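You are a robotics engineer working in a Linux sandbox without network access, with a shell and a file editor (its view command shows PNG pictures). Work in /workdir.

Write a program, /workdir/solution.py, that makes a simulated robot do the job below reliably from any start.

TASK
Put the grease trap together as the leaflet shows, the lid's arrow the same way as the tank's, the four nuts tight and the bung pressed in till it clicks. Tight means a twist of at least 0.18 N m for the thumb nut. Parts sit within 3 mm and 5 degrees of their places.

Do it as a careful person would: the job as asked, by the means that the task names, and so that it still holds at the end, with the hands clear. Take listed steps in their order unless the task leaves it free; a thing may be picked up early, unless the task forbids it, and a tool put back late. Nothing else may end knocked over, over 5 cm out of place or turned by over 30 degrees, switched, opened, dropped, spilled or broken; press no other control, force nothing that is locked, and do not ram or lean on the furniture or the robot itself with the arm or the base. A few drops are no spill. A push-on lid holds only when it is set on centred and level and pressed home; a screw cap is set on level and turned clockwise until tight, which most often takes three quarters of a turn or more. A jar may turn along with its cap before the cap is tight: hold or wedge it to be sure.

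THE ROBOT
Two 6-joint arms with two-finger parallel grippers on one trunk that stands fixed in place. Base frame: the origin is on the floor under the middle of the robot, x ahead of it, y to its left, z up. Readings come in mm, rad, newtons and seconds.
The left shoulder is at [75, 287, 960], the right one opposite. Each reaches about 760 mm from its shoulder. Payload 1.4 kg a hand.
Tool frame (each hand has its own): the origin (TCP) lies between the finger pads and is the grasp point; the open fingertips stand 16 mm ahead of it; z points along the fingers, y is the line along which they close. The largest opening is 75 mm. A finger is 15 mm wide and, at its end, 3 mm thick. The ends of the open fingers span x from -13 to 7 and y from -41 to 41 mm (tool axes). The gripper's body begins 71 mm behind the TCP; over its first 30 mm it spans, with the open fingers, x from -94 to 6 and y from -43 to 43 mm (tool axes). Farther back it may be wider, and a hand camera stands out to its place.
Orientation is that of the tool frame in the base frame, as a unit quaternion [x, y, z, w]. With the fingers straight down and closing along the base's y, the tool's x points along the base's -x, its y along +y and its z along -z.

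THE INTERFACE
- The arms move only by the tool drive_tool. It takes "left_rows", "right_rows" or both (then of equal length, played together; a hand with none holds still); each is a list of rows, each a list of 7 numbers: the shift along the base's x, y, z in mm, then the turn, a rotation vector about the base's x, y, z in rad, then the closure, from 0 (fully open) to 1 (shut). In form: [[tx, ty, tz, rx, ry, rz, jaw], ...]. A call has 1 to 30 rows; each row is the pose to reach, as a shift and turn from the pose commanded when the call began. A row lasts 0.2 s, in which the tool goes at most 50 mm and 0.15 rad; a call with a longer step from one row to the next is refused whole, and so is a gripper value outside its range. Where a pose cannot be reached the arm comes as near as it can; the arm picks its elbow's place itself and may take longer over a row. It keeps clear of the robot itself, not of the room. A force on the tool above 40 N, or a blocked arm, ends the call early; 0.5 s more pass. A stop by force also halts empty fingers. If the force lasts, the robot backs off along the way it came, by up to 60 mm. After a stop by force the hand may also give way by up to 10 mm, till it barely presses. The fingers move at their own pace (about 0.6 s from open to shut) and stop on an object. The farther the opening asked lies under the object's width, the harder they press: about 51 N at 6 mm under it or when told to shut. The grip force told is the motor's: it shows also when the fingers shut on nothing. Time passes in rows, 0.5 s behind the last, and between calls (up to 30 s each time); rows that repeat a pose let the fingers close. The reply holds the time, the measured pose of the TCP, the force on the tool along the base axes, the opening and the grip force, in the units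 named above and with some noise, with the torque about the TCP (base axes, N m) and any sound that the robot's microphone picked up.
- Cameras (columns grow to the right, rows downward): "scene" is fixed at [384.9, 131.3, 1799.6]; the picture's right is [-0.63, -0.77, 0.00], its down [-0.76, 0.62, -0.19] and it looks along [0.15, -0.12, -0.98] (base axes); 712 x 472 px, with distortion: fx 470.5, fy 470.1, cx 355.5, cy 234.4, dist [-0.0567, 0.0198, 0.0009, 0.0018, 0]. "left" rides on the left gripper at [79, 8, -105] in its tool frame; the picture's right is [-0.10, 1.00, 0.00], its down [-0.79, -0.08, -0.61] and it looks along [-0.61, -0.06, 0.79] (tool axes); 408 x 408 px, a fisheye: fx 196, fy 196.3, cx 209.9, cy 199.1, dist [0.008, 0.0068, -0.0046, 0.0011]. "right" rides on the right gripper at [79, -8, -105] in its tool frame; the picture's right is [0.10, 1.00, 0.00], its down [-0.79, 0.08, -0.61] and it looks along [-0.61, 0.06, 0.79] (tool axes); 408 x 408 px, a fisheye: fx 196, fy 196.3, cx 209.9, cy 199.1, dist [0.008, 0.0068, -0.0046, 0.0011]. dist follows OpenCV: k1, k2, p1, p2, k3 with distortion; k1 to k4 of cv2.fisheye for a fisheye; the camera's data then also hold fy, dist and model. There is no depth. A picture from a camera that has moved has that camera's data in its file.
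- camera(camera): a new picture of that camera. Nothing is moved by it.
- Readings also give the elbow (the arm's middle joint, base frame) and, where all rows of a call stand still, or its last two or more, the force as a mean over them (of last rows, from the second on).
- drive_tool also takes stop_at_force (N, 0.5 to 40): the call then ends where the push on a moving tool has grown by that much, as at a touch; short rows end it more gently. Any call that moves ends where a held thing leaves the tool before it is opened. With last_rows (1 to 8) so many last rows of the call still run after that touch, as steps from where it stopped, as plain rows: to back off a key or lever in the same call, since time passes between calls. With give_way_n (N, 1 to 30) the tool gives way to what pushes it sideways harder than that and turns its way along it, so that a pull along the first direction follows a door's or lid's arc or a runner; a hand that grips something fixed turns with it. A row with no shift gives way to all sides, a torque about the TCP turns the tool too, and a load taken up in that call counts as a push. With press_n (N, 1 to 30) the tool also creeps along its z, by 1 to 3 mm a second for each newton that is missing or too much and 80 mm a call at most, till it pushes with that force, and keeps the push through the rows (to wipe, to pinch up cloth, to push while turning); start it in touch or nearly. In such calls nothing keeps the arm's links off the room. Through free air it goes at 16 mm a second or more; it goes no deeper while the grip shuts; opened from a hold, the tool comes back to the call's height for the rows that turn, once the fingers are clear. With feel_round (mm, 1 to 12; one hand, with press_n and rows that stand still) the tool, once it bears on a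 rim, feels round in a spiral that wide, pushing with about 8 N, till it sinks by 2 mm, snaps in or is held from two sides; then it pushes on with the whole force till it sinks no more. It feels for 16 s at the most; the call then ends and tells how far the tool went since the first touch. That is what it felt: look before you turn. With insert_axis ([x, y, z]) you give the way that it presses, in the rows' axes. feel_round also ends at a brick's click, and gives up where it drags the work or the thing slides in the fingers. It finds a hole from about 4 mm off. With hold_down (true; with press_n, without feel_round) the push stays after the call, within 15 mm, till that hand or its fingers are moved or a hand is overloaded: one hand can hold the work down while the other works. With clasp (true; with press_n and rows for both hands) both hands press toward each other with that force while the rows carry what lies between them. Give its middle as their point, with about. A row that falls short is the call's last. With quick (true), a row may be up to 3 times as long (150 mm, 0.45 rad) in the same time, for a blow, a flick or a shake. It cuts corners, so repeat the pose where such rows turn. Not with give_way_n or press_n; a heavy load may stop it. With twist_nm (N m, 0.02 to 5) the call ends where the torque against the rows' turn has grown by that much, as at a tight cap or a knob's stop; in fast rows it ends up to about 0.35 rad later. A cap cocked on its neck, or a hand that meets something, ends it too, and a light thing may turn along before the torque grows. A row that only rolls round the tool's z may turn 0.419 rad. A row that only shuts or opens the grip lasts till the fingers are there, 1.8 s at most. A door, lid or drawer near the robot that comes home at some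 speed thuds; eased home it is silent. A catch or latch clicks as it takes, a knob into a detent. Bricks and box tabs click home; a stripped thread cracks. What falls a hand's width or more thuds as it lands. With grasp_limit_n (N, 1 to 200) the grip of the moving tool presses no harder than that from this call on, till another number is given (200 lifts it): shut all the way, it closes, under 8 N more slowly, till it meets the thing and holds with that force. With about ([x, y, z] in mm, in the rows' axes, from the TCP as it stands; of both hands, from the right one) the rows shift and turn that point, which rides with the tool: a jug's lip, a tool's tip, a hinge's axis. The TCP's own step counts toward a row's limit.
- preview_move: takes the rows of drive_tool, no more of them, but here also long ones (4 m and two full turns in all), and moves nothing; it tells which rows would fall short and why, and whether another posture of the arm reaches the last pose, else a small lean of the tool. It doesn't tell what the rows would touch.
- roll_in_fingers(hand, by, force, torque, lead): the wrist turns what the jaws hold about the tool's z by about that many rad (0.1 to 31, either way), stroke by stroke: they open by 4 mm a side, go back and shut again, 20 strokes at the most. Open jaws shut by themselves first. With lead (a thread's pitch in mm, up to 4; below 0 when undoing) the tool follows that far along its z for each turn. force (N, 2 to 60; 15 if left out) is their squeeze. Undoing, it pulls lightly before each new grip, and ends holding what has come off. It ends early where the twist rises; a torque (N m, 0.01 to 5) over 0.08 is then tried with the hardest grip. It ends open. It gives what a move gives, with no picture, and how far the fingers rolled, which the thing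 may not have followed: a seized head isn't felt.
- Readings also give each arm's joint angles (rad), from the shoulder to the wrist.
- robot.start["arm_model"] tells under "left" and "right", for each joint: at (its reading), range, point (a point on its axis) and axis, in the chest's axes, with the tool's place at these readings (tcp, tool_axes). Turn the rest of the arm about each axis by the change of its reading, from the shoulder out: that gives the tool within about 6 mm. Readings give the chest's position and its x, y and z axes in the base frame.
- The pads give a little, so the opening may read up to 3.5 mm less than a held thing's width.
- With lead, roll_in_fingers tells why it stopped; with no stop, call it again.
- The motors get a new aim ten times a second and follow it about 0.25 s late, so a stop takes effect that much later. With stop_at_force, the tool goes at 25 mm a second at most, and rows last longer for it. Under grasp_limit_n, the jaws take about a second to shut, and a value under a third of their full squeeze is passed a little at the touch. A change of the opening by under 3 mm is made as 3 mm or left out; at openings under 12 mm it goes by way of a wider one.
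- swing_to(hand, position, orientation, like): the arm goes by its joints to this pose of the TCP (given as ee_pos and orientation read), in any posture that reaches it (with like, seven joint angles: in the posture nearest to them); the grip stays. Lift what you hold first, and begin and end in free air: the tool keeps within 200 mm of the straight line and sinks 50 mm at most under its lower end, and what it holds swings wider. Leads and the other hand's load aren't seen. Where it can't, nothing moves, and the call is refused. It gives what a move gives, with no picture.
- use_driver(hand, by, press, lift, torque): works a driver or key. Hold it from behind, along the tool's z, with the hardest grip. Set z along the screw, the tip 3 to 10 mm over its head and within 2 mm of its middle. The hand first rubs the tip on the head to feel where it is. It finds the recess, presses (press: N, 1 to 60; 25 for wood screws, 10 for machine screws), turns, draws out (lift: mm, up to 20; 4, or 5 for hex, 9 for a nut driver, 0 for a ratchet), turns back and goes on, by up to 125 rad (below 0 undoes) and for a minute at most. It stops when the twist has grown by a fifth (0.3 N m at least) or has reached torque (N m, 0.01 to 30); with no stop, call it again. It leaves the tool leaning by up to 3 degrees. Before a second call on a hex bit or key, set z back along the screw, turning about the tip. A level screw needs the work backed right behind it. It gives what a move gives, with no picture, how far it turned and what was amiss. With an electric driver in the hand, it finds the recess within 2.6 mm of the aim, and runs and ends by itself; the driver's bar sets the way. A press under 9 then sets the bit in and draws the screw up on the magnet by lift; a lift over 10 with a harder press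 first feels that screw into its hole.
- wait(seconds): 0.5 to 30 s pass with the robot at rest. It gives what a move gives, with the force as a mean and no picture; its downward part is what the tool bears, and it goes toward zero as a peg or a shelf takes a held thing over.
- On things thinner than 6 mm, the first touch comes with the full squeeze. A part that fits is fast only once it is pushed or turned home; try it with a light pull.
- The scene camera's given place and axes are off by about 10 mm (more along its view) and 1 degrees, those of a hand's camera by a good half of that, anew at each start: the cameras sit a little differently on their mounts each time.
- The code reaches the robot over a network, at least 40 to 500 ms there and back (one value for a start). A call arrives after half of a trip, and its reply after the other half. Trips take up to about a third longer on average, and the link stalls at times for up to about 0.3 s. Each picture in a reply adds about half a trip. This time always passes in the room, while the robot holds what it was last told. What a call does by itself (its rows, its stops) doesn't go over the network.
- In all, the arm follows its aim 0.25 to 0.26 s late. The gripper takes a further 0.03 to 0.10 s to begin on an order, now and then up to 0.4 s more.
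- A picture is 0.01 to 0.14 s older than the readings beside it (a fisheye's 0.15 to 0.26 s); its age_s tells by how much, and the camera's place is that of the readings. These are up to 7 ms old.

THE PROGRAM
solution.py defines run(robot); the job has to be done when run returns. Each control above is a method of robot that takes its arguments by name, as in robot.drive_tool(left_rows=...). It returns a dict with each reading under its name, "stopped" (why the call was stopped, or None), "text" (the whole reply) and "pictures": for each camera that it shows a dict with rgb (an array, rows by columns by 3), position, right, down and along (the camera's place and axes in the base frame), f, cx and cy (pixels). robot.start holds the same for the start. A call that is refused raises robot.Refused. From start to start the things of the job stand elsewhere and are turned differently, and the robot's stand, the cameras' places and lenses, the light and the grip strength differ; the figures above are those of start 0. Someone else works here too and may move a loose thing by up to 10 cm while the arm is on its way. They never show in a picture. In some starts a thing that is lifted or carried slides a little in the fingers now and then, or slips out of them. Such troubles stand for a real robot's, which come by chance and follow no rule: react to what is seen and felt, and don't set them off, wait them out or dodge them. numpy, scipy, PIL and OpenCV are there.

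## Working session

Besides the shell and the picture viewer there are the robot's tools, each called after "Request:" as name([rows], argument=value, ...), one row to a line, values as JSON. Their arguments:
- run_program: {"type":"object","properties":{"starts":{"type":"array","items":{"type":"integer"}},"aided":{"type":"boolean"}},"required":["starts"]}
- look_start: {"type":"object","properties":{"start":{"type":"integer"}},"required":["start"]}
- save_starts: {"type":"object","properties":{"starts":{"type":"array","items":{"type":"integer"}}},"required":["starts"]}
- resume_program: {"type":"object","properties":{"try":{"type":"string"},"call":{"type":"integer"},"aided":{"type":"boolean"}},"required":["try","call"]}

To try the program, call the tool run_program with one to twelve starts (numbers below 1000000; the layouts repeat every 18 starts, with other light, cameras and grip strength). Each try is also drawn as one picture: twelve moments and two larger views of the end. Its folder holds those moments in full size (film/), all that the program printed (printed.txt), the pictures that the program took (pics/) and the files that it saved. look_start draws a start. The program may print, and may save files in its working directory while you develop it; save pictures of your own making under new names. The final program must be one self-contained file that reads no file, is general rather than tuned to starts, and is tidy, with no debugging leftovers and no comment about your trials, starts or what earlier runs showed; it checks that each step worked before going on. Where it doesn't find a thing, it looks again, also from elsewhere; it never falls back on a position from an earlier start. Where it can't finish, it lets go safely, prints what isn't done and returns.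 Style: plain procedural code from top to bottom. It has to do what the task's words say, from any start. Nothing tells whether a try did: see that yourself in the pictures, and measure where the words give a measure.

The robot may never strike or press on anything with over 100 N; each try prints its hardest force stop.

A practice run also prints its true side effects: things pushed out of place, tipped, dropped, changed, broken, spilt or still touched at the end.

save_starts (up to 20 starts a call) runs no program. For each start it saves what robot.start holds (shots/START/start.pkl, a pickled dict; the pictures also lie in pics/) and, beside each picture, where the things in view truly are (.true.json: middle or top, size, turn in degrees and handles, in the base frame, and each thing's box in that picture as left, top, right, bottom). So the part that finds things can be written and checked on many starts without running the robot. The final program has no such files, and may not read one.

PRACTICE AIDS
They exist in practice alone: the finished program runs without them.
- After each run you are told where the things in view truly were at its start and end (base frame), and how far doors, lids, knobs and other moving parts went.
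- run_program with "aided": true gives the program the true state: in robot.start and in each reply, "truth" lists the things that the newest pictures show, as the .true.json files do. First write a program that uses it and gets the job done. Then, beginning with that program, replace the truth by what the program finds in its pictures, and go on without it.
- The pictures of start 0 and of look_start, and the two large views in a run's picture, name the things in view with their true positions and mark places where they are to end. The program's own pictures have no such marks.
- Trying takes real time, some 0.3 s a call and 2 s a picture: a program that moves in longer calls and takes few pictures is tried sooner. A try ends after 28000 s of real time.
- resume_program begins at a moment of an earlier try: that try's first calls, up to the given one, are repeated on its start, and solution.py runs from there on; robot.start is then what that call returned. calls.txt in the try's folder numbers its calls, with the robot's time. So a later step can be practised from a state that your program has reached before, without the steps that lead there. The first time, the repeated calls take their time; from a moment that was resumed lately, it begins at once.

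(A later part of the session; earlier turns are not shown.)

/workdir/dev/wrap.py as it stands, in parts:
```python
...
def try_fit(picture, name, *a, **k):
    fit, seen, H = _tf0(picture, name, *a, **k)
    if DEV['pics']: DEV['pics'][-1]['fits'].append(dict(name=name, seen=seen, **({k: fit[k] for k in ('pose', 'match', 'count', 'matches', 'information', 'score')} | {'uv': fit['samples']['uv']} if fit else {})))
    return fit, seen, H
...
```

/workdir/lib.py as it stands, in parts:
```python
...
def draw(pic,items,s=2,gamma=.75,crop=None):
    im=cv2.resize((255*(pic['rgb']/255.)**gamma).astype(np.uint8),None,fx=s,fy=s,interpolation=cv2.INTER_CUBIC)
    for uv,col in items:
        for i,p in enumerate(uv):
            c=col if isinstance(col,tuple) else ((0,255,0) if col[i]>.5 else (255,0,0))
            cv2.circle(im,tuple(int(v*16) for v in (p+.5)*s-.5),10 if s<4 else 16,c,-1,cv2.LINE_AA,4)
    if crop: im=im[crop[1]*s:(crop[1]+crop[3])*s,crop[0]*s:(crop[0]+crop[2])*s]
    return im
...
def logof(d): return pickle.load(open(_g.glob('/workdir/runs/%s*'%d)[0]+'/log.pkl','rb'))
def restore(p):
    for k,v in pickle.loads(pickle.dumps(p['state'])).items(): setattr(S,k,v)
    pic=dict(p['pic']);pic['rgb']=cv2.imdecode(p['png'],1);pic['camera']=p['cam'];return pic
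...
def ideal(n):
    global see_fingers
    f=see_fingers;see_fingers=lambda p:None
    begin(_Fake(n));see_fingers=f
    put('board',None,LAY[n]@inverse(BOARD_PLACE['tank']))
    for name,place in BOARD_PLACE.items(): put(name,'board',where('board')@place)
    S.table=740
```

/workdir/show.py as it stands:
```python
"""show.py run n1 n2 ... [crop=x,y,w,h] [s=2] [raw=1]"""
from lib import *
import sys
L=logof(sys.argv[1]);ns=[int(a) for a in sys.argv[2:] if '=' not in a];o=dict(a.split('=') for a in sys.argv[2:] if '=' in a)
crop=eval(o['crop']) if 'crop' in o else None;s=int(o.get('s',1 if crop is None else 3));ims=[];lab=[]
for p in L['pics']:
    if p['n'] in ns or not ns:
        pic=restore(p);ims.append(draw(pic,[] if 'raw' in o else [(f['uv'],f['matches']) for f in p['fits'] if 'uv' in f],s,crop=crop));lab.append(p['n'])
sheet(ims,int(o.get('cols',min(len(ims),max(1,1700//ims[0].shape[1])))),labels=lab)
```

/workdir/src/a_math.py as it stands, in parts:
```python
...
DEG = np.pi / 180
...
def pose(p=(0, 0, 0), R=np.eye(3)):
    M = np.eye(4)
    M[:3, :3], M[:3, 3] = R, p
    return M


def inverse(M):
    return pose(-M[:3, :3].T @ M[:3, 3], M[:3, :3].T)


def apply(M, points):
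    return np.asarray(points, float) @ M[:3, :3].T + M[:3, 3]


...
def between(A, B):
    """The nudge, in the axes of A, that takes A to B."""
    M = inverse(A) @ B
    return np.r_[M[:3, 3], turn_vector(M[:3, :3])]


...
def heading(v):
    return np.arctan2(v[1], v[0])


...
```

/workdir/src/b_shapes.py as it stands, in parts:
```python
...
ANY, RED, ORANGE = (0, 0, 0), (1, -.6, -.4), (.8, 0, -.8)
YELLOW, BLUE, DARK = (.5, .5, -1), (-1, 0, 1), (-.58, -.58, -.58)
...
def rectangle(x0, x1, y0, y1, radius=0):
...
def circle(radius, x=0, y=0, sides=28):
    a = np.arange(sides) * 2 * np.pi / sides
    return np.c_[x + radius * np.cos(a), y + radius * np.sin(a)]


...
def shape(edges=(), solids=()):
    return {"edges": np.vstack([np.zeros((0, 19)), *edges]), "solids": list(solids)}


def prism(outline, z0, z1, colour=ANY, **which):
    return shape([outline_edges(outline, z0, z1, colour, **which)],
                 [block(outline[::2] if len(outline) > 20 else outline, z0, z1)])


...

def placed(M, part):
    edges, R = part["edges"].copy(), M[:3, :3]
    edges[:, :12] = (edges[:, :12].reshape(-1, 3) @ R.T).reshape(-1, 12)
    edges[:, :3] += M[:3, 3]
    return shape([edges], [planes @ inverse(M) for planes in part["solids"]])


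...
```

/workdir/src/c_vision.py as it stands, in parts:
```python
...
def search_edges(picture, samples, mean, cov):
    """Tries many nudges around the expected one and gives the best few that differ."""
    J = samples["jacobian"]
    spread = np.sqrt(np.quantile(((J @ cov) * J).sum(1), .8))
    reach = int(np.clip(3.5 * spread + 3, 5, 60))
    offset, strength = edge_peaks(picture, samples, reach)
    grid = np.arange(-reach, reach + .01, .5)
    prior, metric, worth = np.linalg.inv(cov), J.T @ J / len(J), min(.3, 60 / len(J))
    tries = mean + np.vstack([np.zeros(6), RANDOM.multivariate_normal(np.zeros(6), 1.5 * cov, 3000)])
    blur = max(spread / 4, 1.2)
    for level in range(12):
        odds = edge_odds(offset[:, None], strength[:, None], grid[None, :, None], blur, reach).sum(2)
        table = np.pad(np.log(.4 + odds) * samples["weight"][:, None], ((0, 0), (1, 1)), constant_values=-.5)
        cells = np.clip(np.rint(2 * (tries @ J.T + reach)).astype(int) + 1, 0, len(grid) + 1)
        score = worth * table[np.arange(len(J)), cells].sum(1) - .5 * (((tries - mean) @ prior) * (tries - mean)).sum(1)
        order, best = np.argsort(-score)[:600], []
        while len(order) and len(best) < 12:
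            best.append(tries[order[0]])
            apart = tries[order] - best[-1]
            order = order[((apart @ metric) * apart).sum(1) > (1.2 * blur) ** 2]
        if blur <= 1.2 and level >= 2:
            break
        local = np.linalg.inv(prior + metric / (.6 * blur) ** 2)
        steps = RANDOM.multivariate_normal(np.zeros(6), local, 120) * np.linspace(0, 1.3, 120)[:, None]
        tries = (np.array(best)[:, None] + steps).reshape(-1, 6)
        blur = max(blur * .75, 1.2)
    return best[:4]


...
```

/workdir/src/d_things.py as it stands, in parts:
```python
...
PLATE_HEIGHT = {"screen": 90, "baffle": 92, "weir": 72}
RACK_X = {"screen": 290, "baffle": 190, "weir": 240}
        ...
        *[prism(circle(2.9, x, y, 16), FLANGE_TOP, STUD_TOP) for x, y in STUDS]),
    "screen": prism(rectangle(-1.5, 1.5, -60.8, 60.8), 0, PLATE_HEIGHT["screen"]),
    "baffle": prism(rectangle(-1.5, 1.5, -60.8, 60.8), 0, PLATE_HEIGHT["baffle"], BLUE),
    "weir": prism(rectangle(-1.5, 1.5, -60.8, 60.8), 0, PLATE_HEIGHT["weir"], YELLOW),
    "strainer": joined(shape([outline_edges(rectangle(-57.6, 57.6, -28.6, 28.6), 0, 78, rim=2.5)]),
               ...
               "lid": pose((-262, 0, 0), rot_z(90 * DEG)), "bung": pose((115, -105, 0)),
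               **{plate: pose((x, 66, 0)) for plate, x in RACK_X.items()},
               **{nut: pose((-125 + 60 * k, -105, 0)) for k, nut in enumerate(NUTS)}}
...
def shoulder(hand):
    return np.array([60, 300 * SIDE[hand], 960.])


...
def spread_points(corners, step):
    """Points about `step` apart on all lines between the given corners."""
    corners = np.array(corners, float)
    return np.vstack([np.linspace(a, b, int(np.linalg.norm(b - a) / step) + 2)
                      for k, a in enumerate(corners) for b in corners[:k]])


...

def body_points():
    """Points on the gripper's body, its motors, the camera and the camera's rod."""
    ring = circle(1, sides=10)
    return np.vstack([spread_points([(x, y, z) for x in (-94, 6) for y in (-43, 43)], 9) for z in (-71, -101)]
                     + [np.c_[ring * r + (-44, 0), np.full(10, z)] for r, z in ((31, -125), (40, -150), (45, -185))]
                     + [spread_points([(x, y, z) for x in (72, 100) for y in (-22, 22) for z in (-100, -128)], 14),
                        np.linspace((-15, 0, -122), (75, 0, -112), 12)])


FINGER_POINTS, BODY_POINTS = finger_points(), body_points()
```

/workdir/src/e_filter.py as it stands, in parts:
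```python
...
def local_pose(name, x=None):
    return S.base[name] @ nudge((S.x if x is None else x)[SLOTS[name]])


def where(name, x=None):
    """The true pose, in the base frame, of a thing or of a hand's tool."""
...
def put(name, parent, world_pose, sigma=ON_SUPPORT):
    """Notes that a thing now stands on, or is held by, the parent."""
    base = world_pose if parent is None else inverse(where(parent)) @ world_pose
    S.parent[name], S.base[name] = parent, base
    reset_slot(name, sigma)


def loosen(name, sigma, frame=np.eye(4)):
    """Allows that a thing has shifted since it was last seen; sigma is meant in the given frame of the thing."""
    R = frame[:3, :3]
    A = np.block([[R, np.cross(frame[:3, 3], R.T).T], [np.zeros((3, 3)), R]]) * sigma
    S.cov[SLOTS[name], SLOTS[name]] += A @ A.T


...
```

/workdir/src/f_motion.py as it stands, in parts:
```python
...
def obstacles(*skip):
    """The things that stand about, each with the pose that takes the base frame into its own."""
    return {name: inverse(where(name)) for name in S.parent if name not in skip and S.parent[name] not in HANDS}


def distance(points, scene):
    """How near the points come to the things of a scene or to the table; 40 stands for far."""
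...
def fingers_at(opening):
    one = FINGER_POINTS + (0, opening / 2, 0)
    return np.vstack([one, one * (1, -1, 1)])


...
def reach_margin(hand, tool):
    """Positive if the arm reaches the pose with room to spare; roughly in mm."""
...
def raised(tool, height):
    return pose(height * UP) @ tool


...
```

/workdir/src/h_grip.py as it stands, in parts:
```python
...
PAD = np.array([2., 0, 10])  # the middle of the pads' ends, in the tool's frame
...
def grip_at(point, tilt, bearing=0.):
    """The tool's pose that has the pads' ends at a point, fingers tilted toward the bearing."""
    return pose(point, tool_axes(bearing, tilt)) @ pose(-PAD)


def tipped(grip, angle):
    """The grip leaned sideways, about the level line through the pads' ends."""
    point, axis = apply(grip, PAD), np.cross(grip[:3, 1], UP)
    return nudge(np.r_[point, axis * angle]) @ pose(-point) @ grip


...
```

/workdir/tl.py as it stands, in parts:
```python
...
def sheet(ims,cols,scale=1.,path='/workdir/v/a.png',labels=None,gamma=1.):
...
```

Request:
resume_program(try="023_start11", call=282, aided=true)

```text
start 11: the program ran to its end; ended at 510 s after 44 calls; force stops 0; side effects: gt nut is still touched; picture: runs/025_start11/film.png
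truly, at the start (base frame, mm): grease trap tank middle [445.0, -15.0, 818.0], turned -87.0 degrees; perforated screen middle [486.0, -303.0, 797.0], turned -87.0 degrees; arched baffle middle [480.0, -204.0, 798.0], turned -87.0 degrees; low weir middle [483.0, -254.0, 788.0], turned -87.0 degrees; crumb strainer middle [341.0, -237.0, 798.0], turned 3.0 degrees; outlet pipe middle [347.0, -346.0, 792.0], turned -87.0 degrees; trap lid middle [388.0, 244.0, 768.0], turned 3.0 degrees; thumb nut middle [291.0, 101.0, 761.0], turned -87.0 degrees; thumb nut middle [295.0, 41.0, 761.0], turned -87.0 degrees; thumb nut middle [298.0, -19.0, 761.0], turned -87.0 degrees; thumb nut middle [302.0, -79.0, 761.0], turned -87.0 degrees; inspection bung middle [305.0, -139.0, 765.0], turned -87.0 degrees; white parts board middle [403.0, -18.0, 754.0], turned -87.0 degrees
truly, at the end (base frame, mm): grease trap tank middle [445.0, -15.0, 818.0], turned -87.0 degrees; low weir middle [448.0, -70.0, 806.0], turned -87.0 degrees; outlet pipe middle [450.0, -99.0, 810.0], turned 4.0 degrees; trap lid middle [446.0, -16.0, 881.0], turned -87.0 degrees; thumb nut middle [513.0, 97.0, 880.0], turned 168.0 degrees; thumb nut middle [295.0, 41.0, 761.0], turned -87.0 degrees; thumb nut middle [298.0, -19.0, 761.0], turned -87.0 degrees; thumb nut middle [302.0, -79.0, 761.0], turned -87.0 degrees; inspection bung middle [305.0, -138.0, 765.0], turned -87.0 degrees; white parts board middle [403.0, -18.0, 754.0], turned -87.0 degrees; grease trap leaflet middle [767.0, 1.0, 873.0], turned -97.0 degrees; tart middle [516.0, 433.0, 754.0], turned 147.0 degrees; tart middle [600.0, 432.0, 754.0], turned -99.0 degrees; tart middle [684.0, 433.0, 754.0], turned 15.0 degrees; baking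 tray middle [600.0, 474.0, 744.0], turned 90.0 degrees; tart middle [516.0, 516.0, 754.0], turned 90.0 degrees
```

```bash
cd /workdir && grep -v "None \[\| load .* moved 0\|see left [tl]" runs/025_start11/dev.txt | cut -c1-250 | sed 's/\[ *-5[^]]*\] F/F/'
```

```text
[285]   see left nut 1 True 64 0.83 [ 0.3 -0.4 -0.  -0.  -0.1  0.1]
[288] 200 cmd 24.64 is 25.91 nut -130.00 -87.00 0.39 0.18 F [ 7.1 -4.4  1.1] T [ 4. 15. 11.] open 26.40 grip 56.20 lag [ -5.4 -14.1   7.2  -4.8 -11.1 -30.6]
[290] 200 cmd 20.63 is 22.01 nut -134.00 -87.00 0.36 0.17 F [ 3.  -0.7  1.7] T [-3. 19. 18.] open 26.40 grip 56.10 lag [ -6.2 -12.4   1.4   2.6 -12.5 -30.6]
[292] 200 cmd 16.62 is 18.33 nut -138.00 -87.00 0.44 0.22 F [-0.3 -0.2 -2.9] T [-10.  -2.  25.] open 26.40 grip 55.50 lag [ -6.6 -18.1  -7.9  -2.6 -14.9 -37.3]
[294] 200 cmd 12.61 is 14.42 nut -142.00 -87.00 0.40 0.27 F [ 5.3 -4.2  2.7] T [17. 15. 32.] open 26.40 grip 55.70 lag [ -7.  -13.9   4.3  -1.  -17.1 -38.4]
[296] 200 cmd 8.59 is 10.19 nut -146.00 -87.00 0.46 0.34 F [ 0.  -0.6 -3.1] T [ 5. -6. 32.] open 26.40 grip 55.50 lag [ -6.  -16.5 -15.3   5.1 -13.2 -33.9]
[298] 200 cmd 4.58 is 6.39 nut -150.00 -87.00 0.46 0.39 F [ 2.3 -2.3 -3.1] T [  8. -13.  32.] open 26.40 grip 56.60 lag [ -6.7 -18.5 -10.    0.1 -16.2 -38.1]
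[300] 200 cmd 0.57 is 2.59 nut -154.00 -87.00 0.56 0.44 F [ 5.1 -4.9  1.3] T [39. 23. 45.] open 26.40 grip 55.80 lag [ -8.  -14.1  -9.    2.6 -21.8 -42.4]
[302] 200 cmd -3.44 is -1.28 nut -158.00 -87.00 0.84 0.50 F [ 0.7 -3.1 -4.3] T [ 23. -14.  46.] open 26.40 grip 56.00 lag [ -7.8  -9.7 -21.6  18.  -22.1 -44.5]
[304] 200 cmd -7.45 is -5.44 nut -162.00 -87.00 0.94 0.57 F [-0.3 -1.3  0.1] T [13. -8. 44.] open 26.40 grip 55.90 lag [ -7.9   0.  -20.2  16.9 -20.7 -42.3]
[306] 200 cmd -11.46 is -9.62 nut -166.00 -87.00 0.84 0.63 F [-9.4  0.9 -0.7] T [ -5. -41.  41.] open 26.40 grip 56.30 lag [ -8.    1.6 -13.8  10.6 -20.1 -39.1]
[308] 200 cmd -15.47 is -13.52 nut -170.00 -87.00 1.01 0.70 F [ 2.9 -2.8 -1.8] T [22. 22. 42.] open 26.40 grip 55.90 lag [ -7.9  -5.6 -21.2  17.8 -20.2 -41.4]
[310] 200 cmd -19.48 is -17.31 nut -174.00 -87.00 1.25 0.77 F [-3.4  0.2  0.2] T [14. 24. 28.] open 26.40 grip 56.10 lag [ -7.4  11.  -17.9  14.9 -20.2 -44.2]
[312] 200 cmd -23.49 is -21.31 nut -178.00 -87.00 1.14 0.84 F [ 1.9 -3.2  0.6] T [32.  9. 42.] open 26.40 grip 56.20 lag [ -7.2   9.1 -13.3  11.1 -19.9 -44. ]
[314] 200 cmd -27.50 is -25.11 nut 179.00 -87.00 1.47 0.91 [  -4.8   22.8  -41.3   43.1  -37.7 -100.8] F [ 0.2 -1.2  1.1] T [21. 23. 34.] open 26.40 grip 56.10 lag [ -7.5  11.3 -18.1  16.4 -20.4 -48. ]
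[316] 200 cmd -31.51 is -29.27 nut 174.00 -87.00 1.23 0.97 [  -4.4   24.7  -45.    47.5  -35.7 -101.8] F [-8.2  0.2  0.3] T [17.  4. 42.] open 26.40 grip 55.70 lag [ -8.6   7.5 -12.4  11.3 -22.2 -46. ]
[318] 200 cmd -35.52 is -32.96 nut 171.00 -87.00 2.05 1.04 [  -4.3   26.8  -48.7   52.   -34.7 -102.9] F [-2.9 -0.5  1.1] T [20. 29. 33.] open 26.40 grip 55.90 lag [ -8.   14.3 -25.1  24.  -21.6 -52.2]
[320] 200 cmd -39.53 is -35.51 nut 169.00 -87.00 1.94 1.10 [  -3.8   28.5  -52.1   55.1  -32.5 -103.5] F [-5.3 -0.1 -0.3] T [17.  4. 68.] open 26.40 grip 55.80 lag [ -9.6  10.1 -16.3  18.5 -31.1 -76.9]
[322] 200 cmd -43.54 is -39.33 nut 169.00 -87.00 1.35 1.22 [  -3.3   32.3  -59.    61.6  -29.7 -104.9] F [-5.9  0.9 -0.2] T [15. 11. 67.] open 26.50 grip 56.20 lag [ -6.4   5.   -6.3   7.8 -23.9 -75.1]
[324] 200 cmd -47.56 is -43.57 nut 169.00 -87.00 1.41 1.31 [  -3.    34.8  -63.7   66.2  -27.3 -106.1] F [-4.4  0.5 -0.8] T [16. 17. 56.] open 26.70 grip 56.20 lag [ -6.4   5.9  -7.1   7.4 -24.5 -71.3]
[326] 200 cmd -51.57 is -48.12 nut 168.00 -87.00 1.50 1.40 [  -2.7   37.6  -68.8   71.   -24.8 -107.3] F [-4.8  0.4 -0.3] T [22. -5. 54.] open 26.70 grip 56.80 lag [ -6.4   6.9  -8.9   8.4 -23.3 -62.8]
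[326] end real=56
```

```bash
cd /workdir
grep -n "load\|truth screen\|truth baffle\|truth weir\|lifted\|lies" runs/016_start11/dev.txt | head -50 | cut -c1-170; grep -n "load\|truth screen\|truth baffle\|truth weir\|lifted\|lies\|EXC\|screen (" runs/016_start14/dev.txt | head -30 | cut -c1-170
```

```text
37:[7]   truth screen [289.8  25.9   0. ] yaw 0.00 tilt 0 | belief [289.4  25.8   0.2] yaw -0.2 tilt 0.2
41:[9]   truth screen [289.8  25.9   0. ] yaw 0.00 tilt 0 | belief [289.5  26.2   0.4] yaw -0.2 tilt 0.4
45:[12]   truth screen [289.8  25.9   0. ] yaw 0.00 tilt 0 | belief [289.5  26.4   0.4] yaw -0.2 tilt 0.3
49:[14] lies [ 1.   0.1 -0.1  0.1  0.3 -0.3]
51:[16] lifted F [ 0.   1.1 -3. ] T [ 1. -4. -1.] open 2.00 grip 56.30 lag [  0.  -20.  -13.5   5.3  -1.7   1.2]
55:[17]   truth screen [289.5  21.9   6. ] yaw 0.00 tilt 1 | belief [289.5  25.5  24.5] yaw 0.1 tilt 0.8
57:[19]   load screen 114 0.73 moved 1.26 [ 0.7 -3.  -3.9 -0.8 -0.4 -0.2]
59:[21]   load screen 124 0.78 moved 1.16 [ 0.3 -4.3 -1.9 -1.1 -0.3 -0.3]
60:[21]   truth screen [-34.5  -8.2 116. ] yaw 1.00 tilt 3 | belief [-34.4  -9.2 127.7] yaw 0.2 tilt 4.5
62:[25]   load screen 129 0.78 moved 0.87 [-0.1 -5.7 -1.1 -3.2  0.   0. ]
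63:[25]   truth screen [-35.2  -2.2 112. ] yaw 1.00 tilt 2 | belief [-35.   -4.8 121.8] yaw -0.1 tilt 2.4
65:[30]   load screen 128 0.79 moved 1.09 [-0.3  2.3 -3.6  1.6 -0.1  0.1]
66:[30]   truth screen [-34.    1.8 113. ] yaw 0.00 tilt 4 | belief [-33.7   0.2 119.6] yaw -0.4 tilt 6.3
68:[35]   load screen 127 0.77 moved 0.35 [-0.   0.3 -1.4 -0.3 -0.2  0. ]
69:[35]   truth screen [-34.1  -0.2 113. ] yaw 0.00 tilt 3 | belief [-34.2  -2.  120. ] yaw -0.1 tilt 5.3
72:[41]   load screen 115 0.81 moved 0.57 [-0.2 -2.9 -2.4 -2.   0.  -0.2]
73:[41]   truth screen [-35.    0.8  80. ] yaw 1.00 tilt 2 | belief [-34.6  -0.6  86.3] yaw 0.2 tilt 0.2
76:[43]   load screen 65 0.84 moved 0.40 [ 0.2  1.2 -0.7  0.2 -0.2 -0.2]
77:[43]   truth screen [-35.    0.8  19. ] yaw 0.00 tilt 1 | belief [-35.2  -1.1  25.2] yaw -0.1 tilt 0.6
81:[46]   truth screen [-35.    0.8  18. ] yaw 0.00 tilt 0 | belief [-35.4  -1.   25.3] yaw -0.1 tilt 0.5
87:[48]   truth baffle [190.6  25.1   0. ] yaw 0.00 tilt 0 | belief [189.8  25.    0.3] yaw 0.1 tilt 0.1
91:[50]   truth baffle [190.6  25.1   0. ] yaw 0.00 tilt 0 | belief [189.7  25.3   0.2] yaw 0.1 tilt 0.1
95:[52]   truth baffle [190.6  25.1   0. ] yaw 0.00 tilt 0 | belief [189.7  25.5   0.2] yaw 0.1 tilt 0.1
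99:[55] lies [-0.6  0.4 -1.1  0.  -0.4 -0. ]
101:[57] lifted F [-0.1 -0.8 -1.6] T [ 5. -2.  5.] open 2.00 grip 55.90 lag [ -0.9 -12.9 -16.4  16.5   2.6   2.1]
105:[58]   truth baffle [189.6  26.1  28. ] yaw 1.00 tilt 0 | belief [188.8  26.6  28.3] yaw 0.4 tilt 0.5
107:[60]   load baffle 118 0.81 moved 1.70 [-0.4 -0.2 -4.3  1.2  0.3  0. ]
109:[62]   load baffle 116 0.83 moved 0.51 [-0.2  1.5 -1.7  0.9 -0.   0.1]
110:[62]   truth baffle [ 11.9  -1.6 116. ] yaw 0.00 tilt 5 | belief [ 11.8  -2.8 122. ] yaw 0.1 tilt 5.6
112:[64]   load baffle 117 0.81 moved 0.50 [-0.1  1.3 -1.4  0.9 -0.1  0.1]
113:[64]   truth baffle [ 10.    0.5 117. ] yaw 0.00 tilt 5 | belief [  9.8  -0.9 122.9] yaw -0.1 tilt 6.0
116:[66]   load baffle 103 0.83 moved 0.58 [-0.3  6.2 -1.5  3.   0.2 -0.3]
117:[66]   truth baffle [11.   0.4 78. ] yaw 0.00 tilt 1 | belief [10.3 -0.1 83.7] yaw 0.2 tilt 0.1
120:[68]   load baffle 40 0.88 moved 1.64 [-2.4 -2.  -0.5 -1.6  1.3  0.5]
121:[68]   truth baffle [10.   0.5 18. ] yaw 0.00 tilt 1 | belief [ 8.5 -1.2 24.1] yaw 0.3 tilt 2.1
125:[71]   truth baffle [10.   0.5 18. ] yaw 0.00 tilt 0 | belief [ 9.  -1.4 24.9] yaw -0.2 tilt 2.3
131:[73]   truth weir [240.7  25.4   0. ] yaw 0.00 tilt 0 | belief [239.8  25.5   0.2] yaw -0.0 tilt 0.1
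135:[75]   truth weir [240.7  25.4   0. ] yaw 0.00 tilt 0 | belief [239.8  25.8   0.1] yaw -0.0 tilt 0.0
139:[78]   truth weir [240.7  25.4   0. ] yaw 0.00 tilt 0 | belief [239.9  25.8   0.1] yaw -0.1 tilt 0.1
143:[82] lies [ 1.3  0.1  0.6 -0.   0.3 -0. ]
145:[84] lifted F [ 0.  -0.9 -2.3] T [-1. -4.  0.] open 2.00 grip 55.80 lag [ -1.4 -15.3 -13.1   6.9  -2.9   0.2]
149:[85]   truth weir [240.6  24.4  27. ] yaw 0.00 tilt 0 | belief [239.4  25.1  27.3] yaw 0.2 tilt 0.1
151:[87]   load weir 102 0.84 moved 0.59 [ 0.2  0.8 -0.2  1.2 -0.3 -0.2]
153:[89]   load weir 101 0.85 moved 0.45 [ 0.2  0.4  0.5  0.4 -0.2 -0.2]
154:[89]   truth weir [ 55.   -1.9 124. ] yaw 0.00 tilt 5 | belief [ 54.6  -1.1 124.3] yaw 0.1 tilt 5.7
156:[91]   load weir 100 0.83 moved 0.46 [ 0.3  0.4  0.4  0.3 -0.3 -0.3]
157:[91]   truth weir [ 55.   -0.9 124. ] yaw 0.00 tilt 6 | belief [ 55.3   0.1 124.7] yaw 0.1 tilt 6.2
160:[93]   load weir 69 0.82 moved 1.21 [-1.6  1.8  0.   1.1  0.7  0.5]
161:[93]   truth weir [56.1  0.1 85. ] yaw 0.00 tilt 0 | belief [54.6  0.7 86.3] yaw 0.6 tilt 1.2
164:[95]   load weir 30 0.91 moved 0.52 [-0.8 -1.9 -0.5 -1.4  0.6  0.1]
4:[0] screen (np.float64(-24.262483579136028), 'left', np.float64(-0.2617993877991494)) [  0. -30.  75.] 45.00
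37:[6]   truth screen [289.3  26.5   0. ] yaw 0.00 tilt 0 | belief [290.9  24.1  -0.1] yaw -0.4 tilt 0.1
41:[8]   truth screen [289.3  26.5   0. ] yaw 0.00 tilt 0 | belief [290.9  24.1  -0.1] yaw -0.4 tilt 0.1
45:[14]   truth screen [285.7  26.2   0. ] yaw 0.00 tilt 5 | belief [290.9  24.2  -0.3] yaw -0.4 tilt 0.0
49:[19] lies [-10.5 -10.3  -7.6  -0.8  -0.   -0.8]
51:[22] lifted F [-2.1  1.9 -9.4] T [60. 90. 46.] open 7.90 grip 23.60 lag [ -2.3 -28.  -53.7  48.6   9.5   4.7]
52:[22] EXC Traceback (most recent call last):
```

```bash
cd /workdir && python3 show.py 016_start11 14 17 19 58 60 87 s=3 cols=6 crop=165,0,90,330 && cp v/a.png v/b.png && python3 show.py 016_start11 14 17 19 58 60 87 s=3 cols=6 crop=165,0,90,330 raw=1 && python3 - <<'EOF'
import cv2,numpy as np
a=cv2.imread('/workdir/v/a.png');print(a.shape)
EOF
```

```text
(990, 1620, 3)
```

View /workdir/v/a.png

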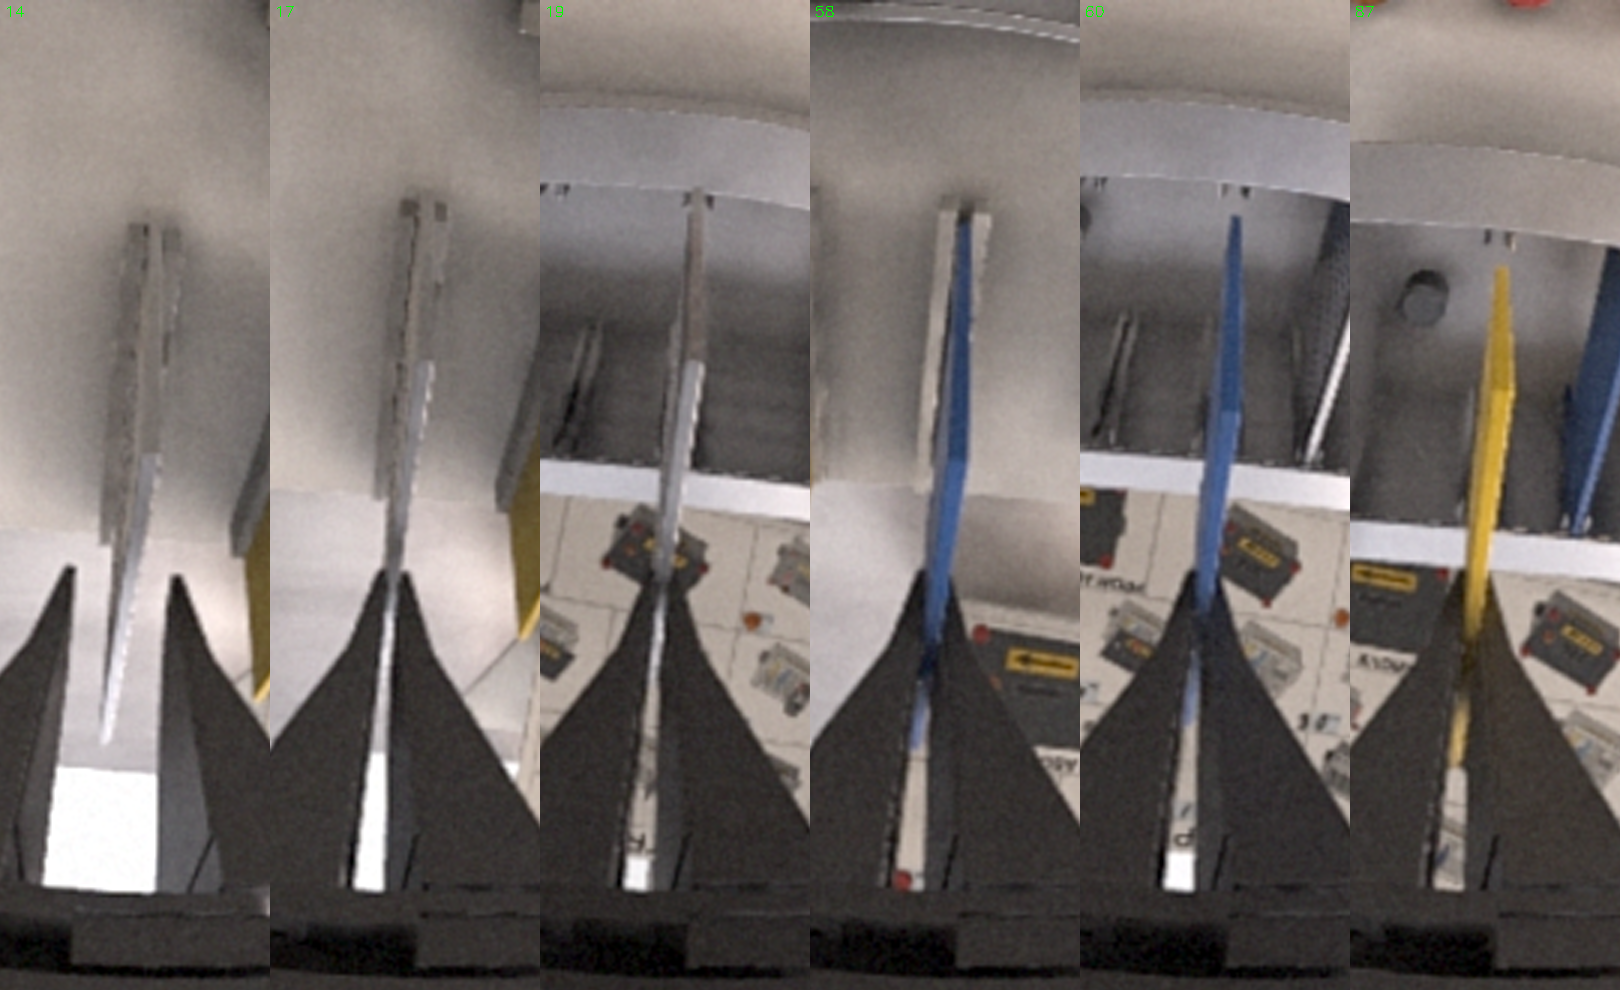

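```bash
cd /workdir && python3 - <<'EOF'
s=open('src/b_shapes.py').read()
s=s.replace('''def placed(M, part):''','''def plate(height, colour=ANY):
    """A thin plate; its short top corners count several times, as they alone show its height edge-on."""
    part = prism(rectangle(-1.5, 1.5, -60.8, 60.8), 0, height, colour)
    edges = part["edges"]
    corners = edges[(abs(edges[:, 3]) > .9) & (edges[:, 2] > 0)] * np.r_[0, np.ones(18)]
    return shape([edges, *[corners] * 4], part["solids"])


def placed(M, part):''')
open('src/b_shapes.py','w').write(s)
s=open('src/d_things.py').read()
s=s.replace('prism(rectangle(-1.5, 1.5, -60.8, 60.8), 0, PLATE_HEIGHT["screen"])','plate(PLATE_HEIGHT["screen"])').replace('prism(rectangle(-1.5, 1.5, -60.8, 60.8), 0, PLATE_HEIGHT["baffle"], BLUE)','plate(PLATE_HEIGHT["baffle"], BLUE)').replace('prism(rectangle(-1.5, 1.5, -60.8, 60.8), 0, PLATE_HEIGHT["weir"], YELLOW)','plate(PLATE_HEIGHT["weir"], YELLOW)')
s=s.replace('{plate: pose((x, 66, 0)) for plate, x in RACK_X.items()}','{name: pose((x, 66, 0)) for name, x in RACK_X.items()}')
open('src/d_things.py','w').write(s)
EOF
cat > s17.py <<'EOF'
from lib import *
np.set_printoptions(precision=1,suppress=True,linewidth=200)
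L=logof('016_start11');P={p['n']:p for p in L['pics']}
for name,ns in (('screen',(17,19,21,25,30,35,41,43)),('baffle',(58,60,62,64,66,68)),('weir',(85,87,89,91,93,95))):
    restore(P[ns[0]]);L0=local_pose(name)
    for n in ns:
        pic=restore(P[n]);put(name,'right',where('right')@L0,np.zeros(6))
        fr=inverse(L0)@pose(PAD)
        loosen(name,(.7,.3,.7,.5*DEG,.7*DEG,.5*DEG),fr)
        loosen(name,(1.5,.1,1.5,.1*DEG,2*DEG,.1*DEG),fr)
        loosen(name,(0,0,9,0,0,0))
        fit,seen,H=try_fit(pic,name)
        print(name,n,fit['count'],'%.2f'%fit['match'],between(seen,fit['pose'])*(1,1,1,57,57,57))
EOF
python3 s17.py
```

```text
screen 17 98 0.76 [-0.2 -1.4 -5.  -0.8  0.9  0.6]
screen 19 127 0.74 [ 0.2 -1.3 -9.  -1.2  0.   0.1]
screen 21 125 0.81 [  0.1  -1.7 -15.9   0.1  -0.2  -0.2]
screen 25 125 0.79 [ -0.1  -1.4 -12.4   0.4   0.   -0.3]
screen 30 126 0.80 [-0.8  0.6 -8.6  0.3  0.9 -0.7]
screen 35 128 0.76 [-0.9  0.9 -7.5  0.3  1.  -0.7]
screen 41 113 0.81 [ -0.2  -2.7 -14.5  -0.9   0.2  -0.5]
screen 43 69 0.82 [  0.2  -0.7 -10.6  -0.8   0.   -0.4]
baffle 58 128 0.83 [-0.4  0.5  0.7  0.5  0.2  0.2]
baffle 60 124 0.83 [-0.9  1.6 -8.5  1.5  0.3  0.3]
baffle 62 123 0.82 [-0.9  2.3 -8.3  1.8  0.3  0.3]
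baffle 64 123 0.81 [-0.9  1.7 -8.3  1.5  0.2  0.4]
baffle 66 117 0.77 [-1.   2.4 -6.2  1.2  0.6 -0. ]
baffle 68 48 0.88 [-3.4 -0.8 -2.2 -0.8  2.1  0.5]
weir 85 100 0.78 [-0.6  1.  -1.5  0.1  0.1  0.2]
weir 87 109 0.85 [-0.1  0.7  0.2  0.5 -0.  -0.1]
weir 89 110 0.85 [-0.1  0.6  0.6  0.5 -0.  -0.1]
weir 91 109 0.85 [-0.1  0.5  0.9  0.5 -0.1 -0.1]
weir 93 76 0.83 [-2.1  0.7  0.2  0.5  1.1  0.8]
weir 95 47 0.90 [-2.2  0.1  1.6  0.1  1.6  0.4]
```

```bash
cd /workdir && sed -i 's/spread = np.sqrt(np.quantile(((J @ cov) \* J).sum(1), .8))/spread = np.sqrt(np.quantile(((J @ cov) * J).sum(1), .97))/' src/c_vision.py && python3 s17.py
```

```text
screen 17 97 0.76 [-0.2 -1.6 -8.7 -0.4  0.7  0.5]
screen 19 125 0.79 [  0.1  -3.2 -16.3  -1.3  -0.3   0. ]
screen 21 122 0.80 [  0.1   0.9 -13.8   1.9  -0.2  -0.2]
screen 25 125 0.78 [ -0.   -1.6 -12.5   0.3  -0.   -0.2]
screen 30 124 0.80 [ -0.9   2.4 -12.1   2.    0.7  -0.6]
screen 35 124 0.79 [ -1.    2.5 -11.9   2.2   0.8  -0.6]
screen 41 116 0.81 [ -0.3  -2.8 -14.9  -1.1   0.2  -0.5]
screen 43 66 0.85 [  0.3  -0.2 -11.4   0.   -0.1  -0.3]
baffle 58 129 0.84 [-0.5  0.6  0.5  0.5  0.1  0.2]
baffle 60 124 0.83 [-0.8  1.6 -8.6  1.4  0.3  0.3]
baffle 62 122 0.83 [-0.9  2.3 -8.4  1.7  0.3  0.3]
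baffle 64 122 0.81 [-0.9  1.7 -8.5  1.5  0.2  0.4]
baffle 66 108 0.85 [-1.   3.8 -7.7  2.6  0.5  0.1]
baffle 68 27 0.89 [-2.  -0.6 -2.2 -0.4  1.2  0.9]
weir 85 97 0.78 [-0.6  0.9 -1.4  0.1  0.1  0.2]
weir 87 108 0.85 [-0.   0.7  0.2  0.4 -0.1 -0.1]
weir 89 110 0.85 [-0.1  0.7  0.5  0.5 -0.  -0.1]
weir 91 109 0.85 [-0.1  0.5  0.9  0.5 -0.  -0.1]
weir 93 77 0.83 [-2.2  0.7  0.4  0.6  1.1  0.8]
weir 95 50 0.90 [-2.3  0.1  1.5  0.1  1.6  0.4]
```

```bash
cd /workdir && cat >> s17.py <<'EOF'
        if n in (17,25,30,60,87,58): ims.append(draw(pic,[(fit['samples']['uv'],fit['matches'])],4,crop=(175,40,65,230)))
sheet(ims,6)
EOF
sed -i 's/^L=logof/ims=[];L=logof/' s17.py; python3 s17.py >/dev/null
```

```text
(no output)
```

View /workdir/v/a.png

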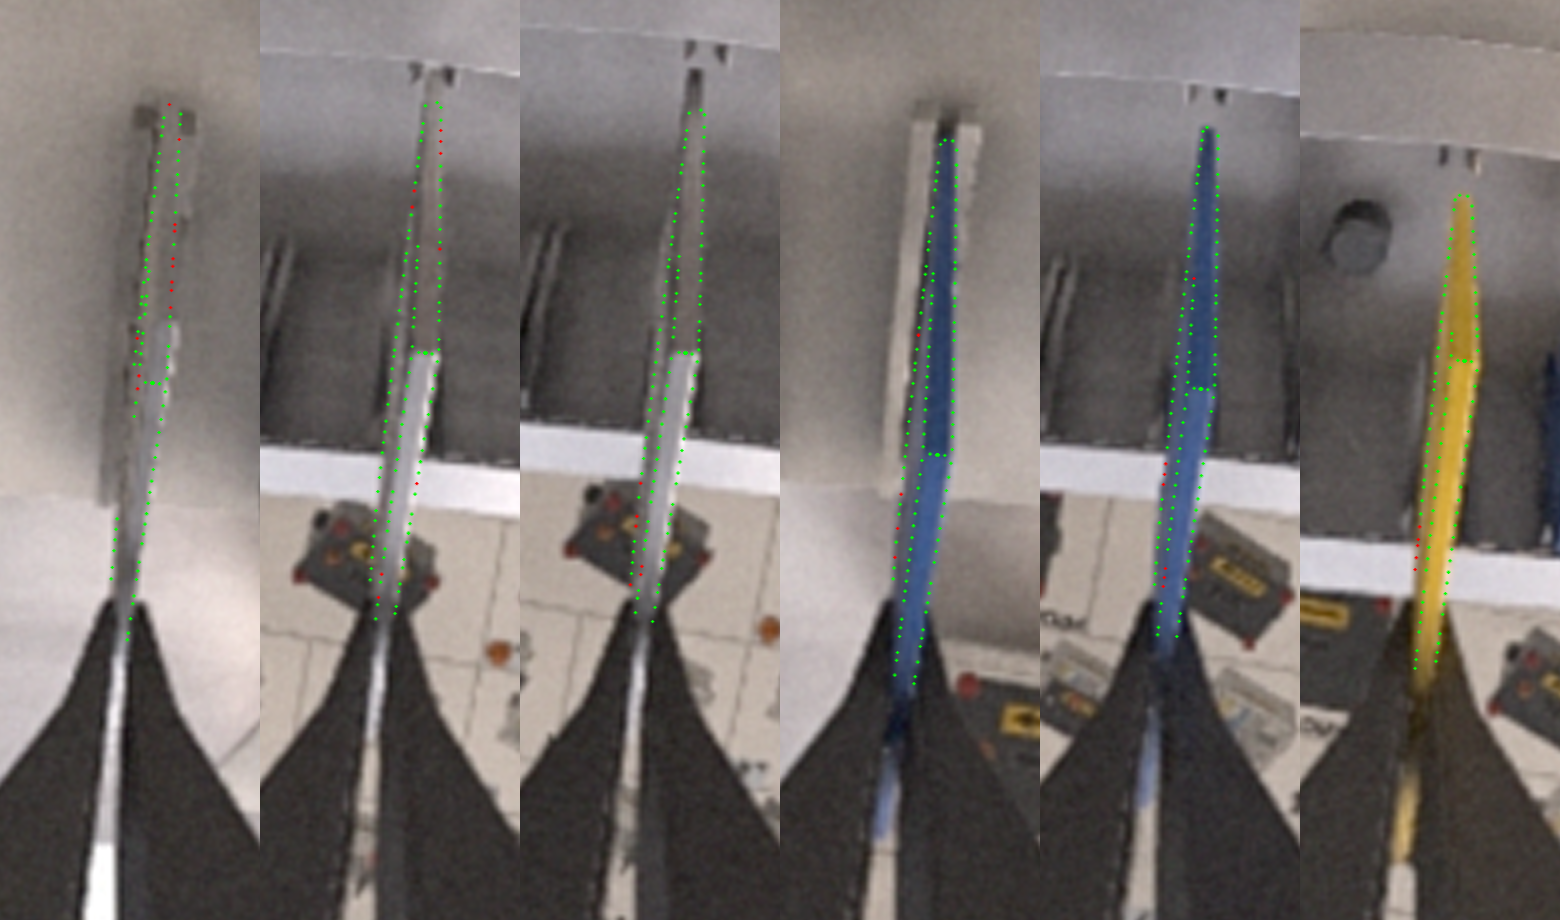

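```bash
cd /workdir && python3 - <<'EOF'
s=open('src/b_shapes.py').read()
s=s.replace("corners = edges[(abs(edges[:, 3]) > .9) & (edges[:, 2] > 0)] * np.r_[0, np.ones(18)]","corners = edges[abs(edges[:, 3]) > .9] * np.r_[0, np.ones(13), 2, np.ones(4)]")
s=s.replace("its short top corners count several times, as they alone show its height edge-on","its corners count several times, as they alone show its height when it is seen edge-on")
s=s.replace("*[corners] * 4]","*[corners] * 3]")
open('src/b_shapes.py','w').write(s)
EOF
python3 s17.py
```

```text
screen 17 96 0.77 [  0.   -5.3 -10.5  -2.5   0.5   0.6]
screen 19 129 0.79 [  0.1  -3.5 -16.1  -1.3  -0.3   0. ]
screen 21 122 0.81 [  0.1  -2.  -16.4  -0.2  -0.3  -0.1]
screen 25 129 0.79 [ -0.1  -1.2 -12.3   0.5   0.   -0.3]
screen 30 128 0.80 [ -0.9   1.4 -12.7   1.4   0.7  -0.6]
screen 35 130 0.79 [ -0.9  -2.3 -14.3  -0.6   0.6  -0.4]
screen 41 113 0.81 [ -0.2  -2.9 -14.6  -1.    0.1  -0.5]
screen 43 64 0.84 [  0.3  -0.2 -11.4   0.   -0.1  -0.3]
baffle 58 133 0.84 [-0.5  0.4  0.4  0.4  0.1  0.3]
baffle 60 129 0.84 [-0.8  1.7 -8.6  1.5  0.3  0.3]
baffle 62 126 0.83 [-0.9  2.3 -8.3  1.8  0.3  0.3]
baffle 64 126 0.82 [-0.9  1.7 -8.3  1.5  0.2  0.4]
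baffle 66 105 0.84 [-1.   3.9 -7.8  2.6  0.5  0. ]
baffle 68 46 0.88 [-3.3 -0.8 -2.2 -0.8  2.1  0.5]
weir 85 101 0.79 [-0.6  1.  -1.7  0.1  0.1  0.2]
weir 87 113 0.84 [-0.   0.6  0.1  0.4 -0.1 -0.1]
weir 89 113 0.85 [-0.1  0.5  0.6  0.5 -0.  -0.1]
weir 91 115 0.85 [-0.1  0.4  0.9  0.4 -0.1 -0.1]
weir 93 75 0.83 [-2.2  0.8  0.4  0.6  1.1  0.8]
weir 95 50 0.90 [-2.3  0.1  1.5  0.1  1.6  0.4]
```

```bash
cd /workdir && python3 - <<'EOF'
s=open('src/d_things.py').read()
old=s[s.index('def body_points'):s.index('FINGER_POINTS, BODY_POINTS')]
new='''def body_points():
    """Points on the gripper's body, its motors, the camera and the camera's rod."""
    ring = circle(1, sides=10)
    camera = [(x, y, z) for x in (72, 86, 100) for y in np.linspace(-22, 22, 6) for z in (-100, -114, -128)]
    return np.vstack([spread_points([(x, y, z) for x in (-94, 6) for y in (-43, 43)], 9) for z in (-71, -101)]
                     + [np.c_[ring * r + (-44, 0), np.full(10, z)] for r, z in ((31, -125), (40, -150), (45, -185))]
                     + [camera, np.linspace((-15, 0, -122), (75, 0, -112), 12)])


'''
s=s.replace(old,new)
open('src/d_things.py','w').write(s)
EOF
cat > s18.py <<'EOF'
from lib import *
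import time
np.set_printoptions(precision=0,suppress=True,linewidth=200)
for n in (1,3,8,14,16,2):
    ideal(n);name='screen';W=where(name);sc=obstacles(name);pts=np.vstack([fingers_at(22),BODY_POINTS])
    print('start',n,'r',np.hypot(*(W[:2,3]-shoulder('left')[:2])).round(),'bearing off',round((heading(W[:3,1])-heading(W[:3,3]-shoulder('left')))/DEG))
    for y,d in ((-30,20),(-42,20),(-42,30)):
      for t in (30,35,40,45,50,55):
        row=[]
        for lean in (0,-6,-12,-18,-24):
            T=W@tipped(grip_at((0,y,90-d),t*DEG,90*DEG),lean*DEG)
            row.append('%4d/%3d'%(min(reach_margin('left',T),reach_margin('left',raised(T,20))),distance(apply(T,pts),sc)))
        if n in (8,1) or (y,d)==(-42,20): print('  y',y,'d',d,'t',t,*row)
EOF
python3 s18.py
```

```text
start 1 r 633.0 bearing off 55
  y -30 d 20 t 30  -61/ 25  -38/ 23  -16/ 20    5/ 17   26/ 14
  y -30 d 20 t 35  -50/ 23  -27/ 21   -5/ 19   15/ 17   36/ 14
  y -30 d 20 t 40  -39/ 13  -17/ 10    4/  8   25/  6   45/  6
  y -30 d 20 t 45  -28/  7   -7/  7   13/  5   33/  2   53/  0
  y -30 d 20 t 50  -17/ -1    2/ -1   22/ -1   41/ -1   60/ -1
  y -30 d 20 t 55   -7/ -2   11/ -4   30/ -5   48/ -5   65/ -5
  y -42 d 20 t 30  -56/ 25  -33/ 23  -11/ 20   11/ 17   32/ 14
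  y -42 d 20 t 35  -45/ 24  -23/ 21    0/ 19   21/ 17   42/ 14
  y -42 d 20 t 40  -34/ 18  -13/ 18    8/ 17   30/ 13   50/ 10
  y -42 d 20 t 45  -24/ 10   -3/  9   17/  9   38/  9   58/  8
  y -42 d 20 t 50  -14/  9    5/  6   26/  4   45/  1   64/  1
  y -42 d 20 t 55   -4/  2   14/  2   33/  2   52/  2   69/  2
  y -42 d 30 t 30  -54/ 22  -31/ 19   -8/ 16   13/ 14   35/ 11
  y -42 d 30 t 35  -43/ 15  -20/ 15    1/ 15   23/ 12   44/ 10
  y -42 d 30 t 40  -32/ 12  -10/  9   10/  7   32/  7   52/  7
  y -42 d 30 t 45  -22/  9   -1/  7   19/  5   40/  2   59/  0
  y -42 d 30 t 50  -12/  1    7/  1   27/  1   47/  1   66/  1
  y -42 d 30 t 55   -2/  2   16/  2   35/  2   53/  2   71/  2
start 3 r 637.0 bearing off 52
  y -42 d 20 t 30  -53/ 25  -31/ 23  -10/ 20   11/ 17   31/ 14
  y -42 d 20 t 35  -41/ 24  -20/ 21    1/ 19   22/ 17   42/ 14
  y -42 d 20 t 40  -30/ 18   -8/ 18   11/ 17   32/ 13   52/ 10
  y -42 d 20 t 45  -18/ 10    1/  9   22/  9   41/  9   60/  8
  y -42 d 20 t 50   -7/  9   12/  6   31/  4   50/  1   68/  1
  y -42 d 20 t 55    4/  2   22/  2   40/  2   57/  2   74/  2
start 8 r 643.0 bearing off 48
  y -30 d 20 t 30  -59/ 25  -39/ 23  -18/ 20    1/ 17   21/ 14
  y -30 d 20 t 35  -46/ 23  -25/ 21   -5/ 19   13/ 17   33/ 14
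  y -30 d 20 t 40  -32/ 13  -13/ 10    6/  8   25/  6   44/  6
  y -30 d 20 t 45  -19/  7    0/  7   18/  5   36/  2   54/  0
  y -30 d 20 t 50   -7/ -1   11/ -1   29/ -1   46/ -1   63/ -1
  y -30 d 20 t 55    5/ -2   22/ -4   39/ -5   55/ -5   71/ -5
  y -42 d 20 t 30  -53/ 25  -32/ 23  -11/ 20    8/ 17   28/ 14
  y -42 d 20 t 35  -40/ 24  -19/ 21    0/ 19   20/ 17   40/ 14
  y -42 d 20 t 40  -27/ 18   -7/ 18   12/ 17   32/ 13   51/ 10
  y -42 d 20 t 45  -14/ 10    4/  9   24/  9   42/  9   60/  8
  y -42 d 20 t 50   -1/  9   16/  6   34/  4   52/  1   69/  1
  y -42 d 20 t 55   10/  2   27/  2   44/  2   61/  2   77/  2
  y -42 d 30 t 30  -51/ 22  -30/ 19   -9/ 16   10/ 14   30/ 11
  y -42 d 30 t 35  -38/ 15  -17/ 15    2/ 15   22/ 12   42/ 10
  y -42 d 30 t 40  -25/ 12   -5/  9   14/  7   34/  7   52/  7
  y -42 d 30 t 45  -12/  9    6/  7   25/  5   44/  2   62/  0
  y -42 d 30 t 50    0/  1   18/  1   36/  1   54/  1   70/  1
  y -42 d 30 t 55   11/  2   29/  2   46/  2   62/  2   78/  2
start 14 r 661.0 bearing off 58
  y -42 d 20 t 30  -90/ 25  -67/ 23  -43/ 20  -20/ 17    1/ 14
  y -42 d 20 t 35  -81/ 24  -57/ 21  -34/ 19  -12/ 17    9/ 14
  y -42 d 20 t 40  -71/ 18  -49/ 18  -26/ 17   -4/ 13   17/ 10
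  y -42 d 20 t 45  -62/ 10  -40/  9  -18/  9    2/  9   23/  8
  y -42 d 20 t 50  -53/  9  -32/  6  -11/  4    8/  1   28/  1
  y -42 d 20 t 55  -44/  2  -24/  2   -5/  2   13/  2   32/  2
start 16 r 650.0 bearing off 52
  y -42 d 20 t 30  -66/ 25  -44/ 23  -22/ 20   -1/ 17   19/ 14
  y -42 d 20 t 35  -54/ 24  -32/ 21  -11/ 19    9/ 17   29/ 14
  y -42 d 20 t 40  -42/ 18  -21/ 18    0/ 17   19/ 13   39/ 10
  y -42 d 20 t 45  -30/ 10  -10/  9    9/  9   29/  9   48/  8
  y -42 d 20 t 50  -19/  9    0/  6   19/  4   37/  1   55/  1
  y -42 d 20 t 55   -7/  2   10/  2   28/  2   45/  2   62/  2
start 2 r 651.0 bearing off 57
  y -42 d 20 t 30  -77/ 25  -54/ 23  -31/ 20   -8/ 17   13/ 14
  y -42 d 20 t 35  -67/ 24  -44/ 21  -22/ 19    0/ 17   21/ 14
  y -42 d 20 t 40  -57/ 18  -35/ 18  -13/ 17    8/ 13   29/ 10
  y -42 d 20 t 45  -48/ 10  -26/  9   -5/  9   15/  9   36/  8
  y -42 d 20 t 50  -38/  9  -18/  6    2/  4   22/  1   41/  1
  y -42 d 20 t 55  -29/  2   -9/  2    9/  2   28/  2   46/  2
```

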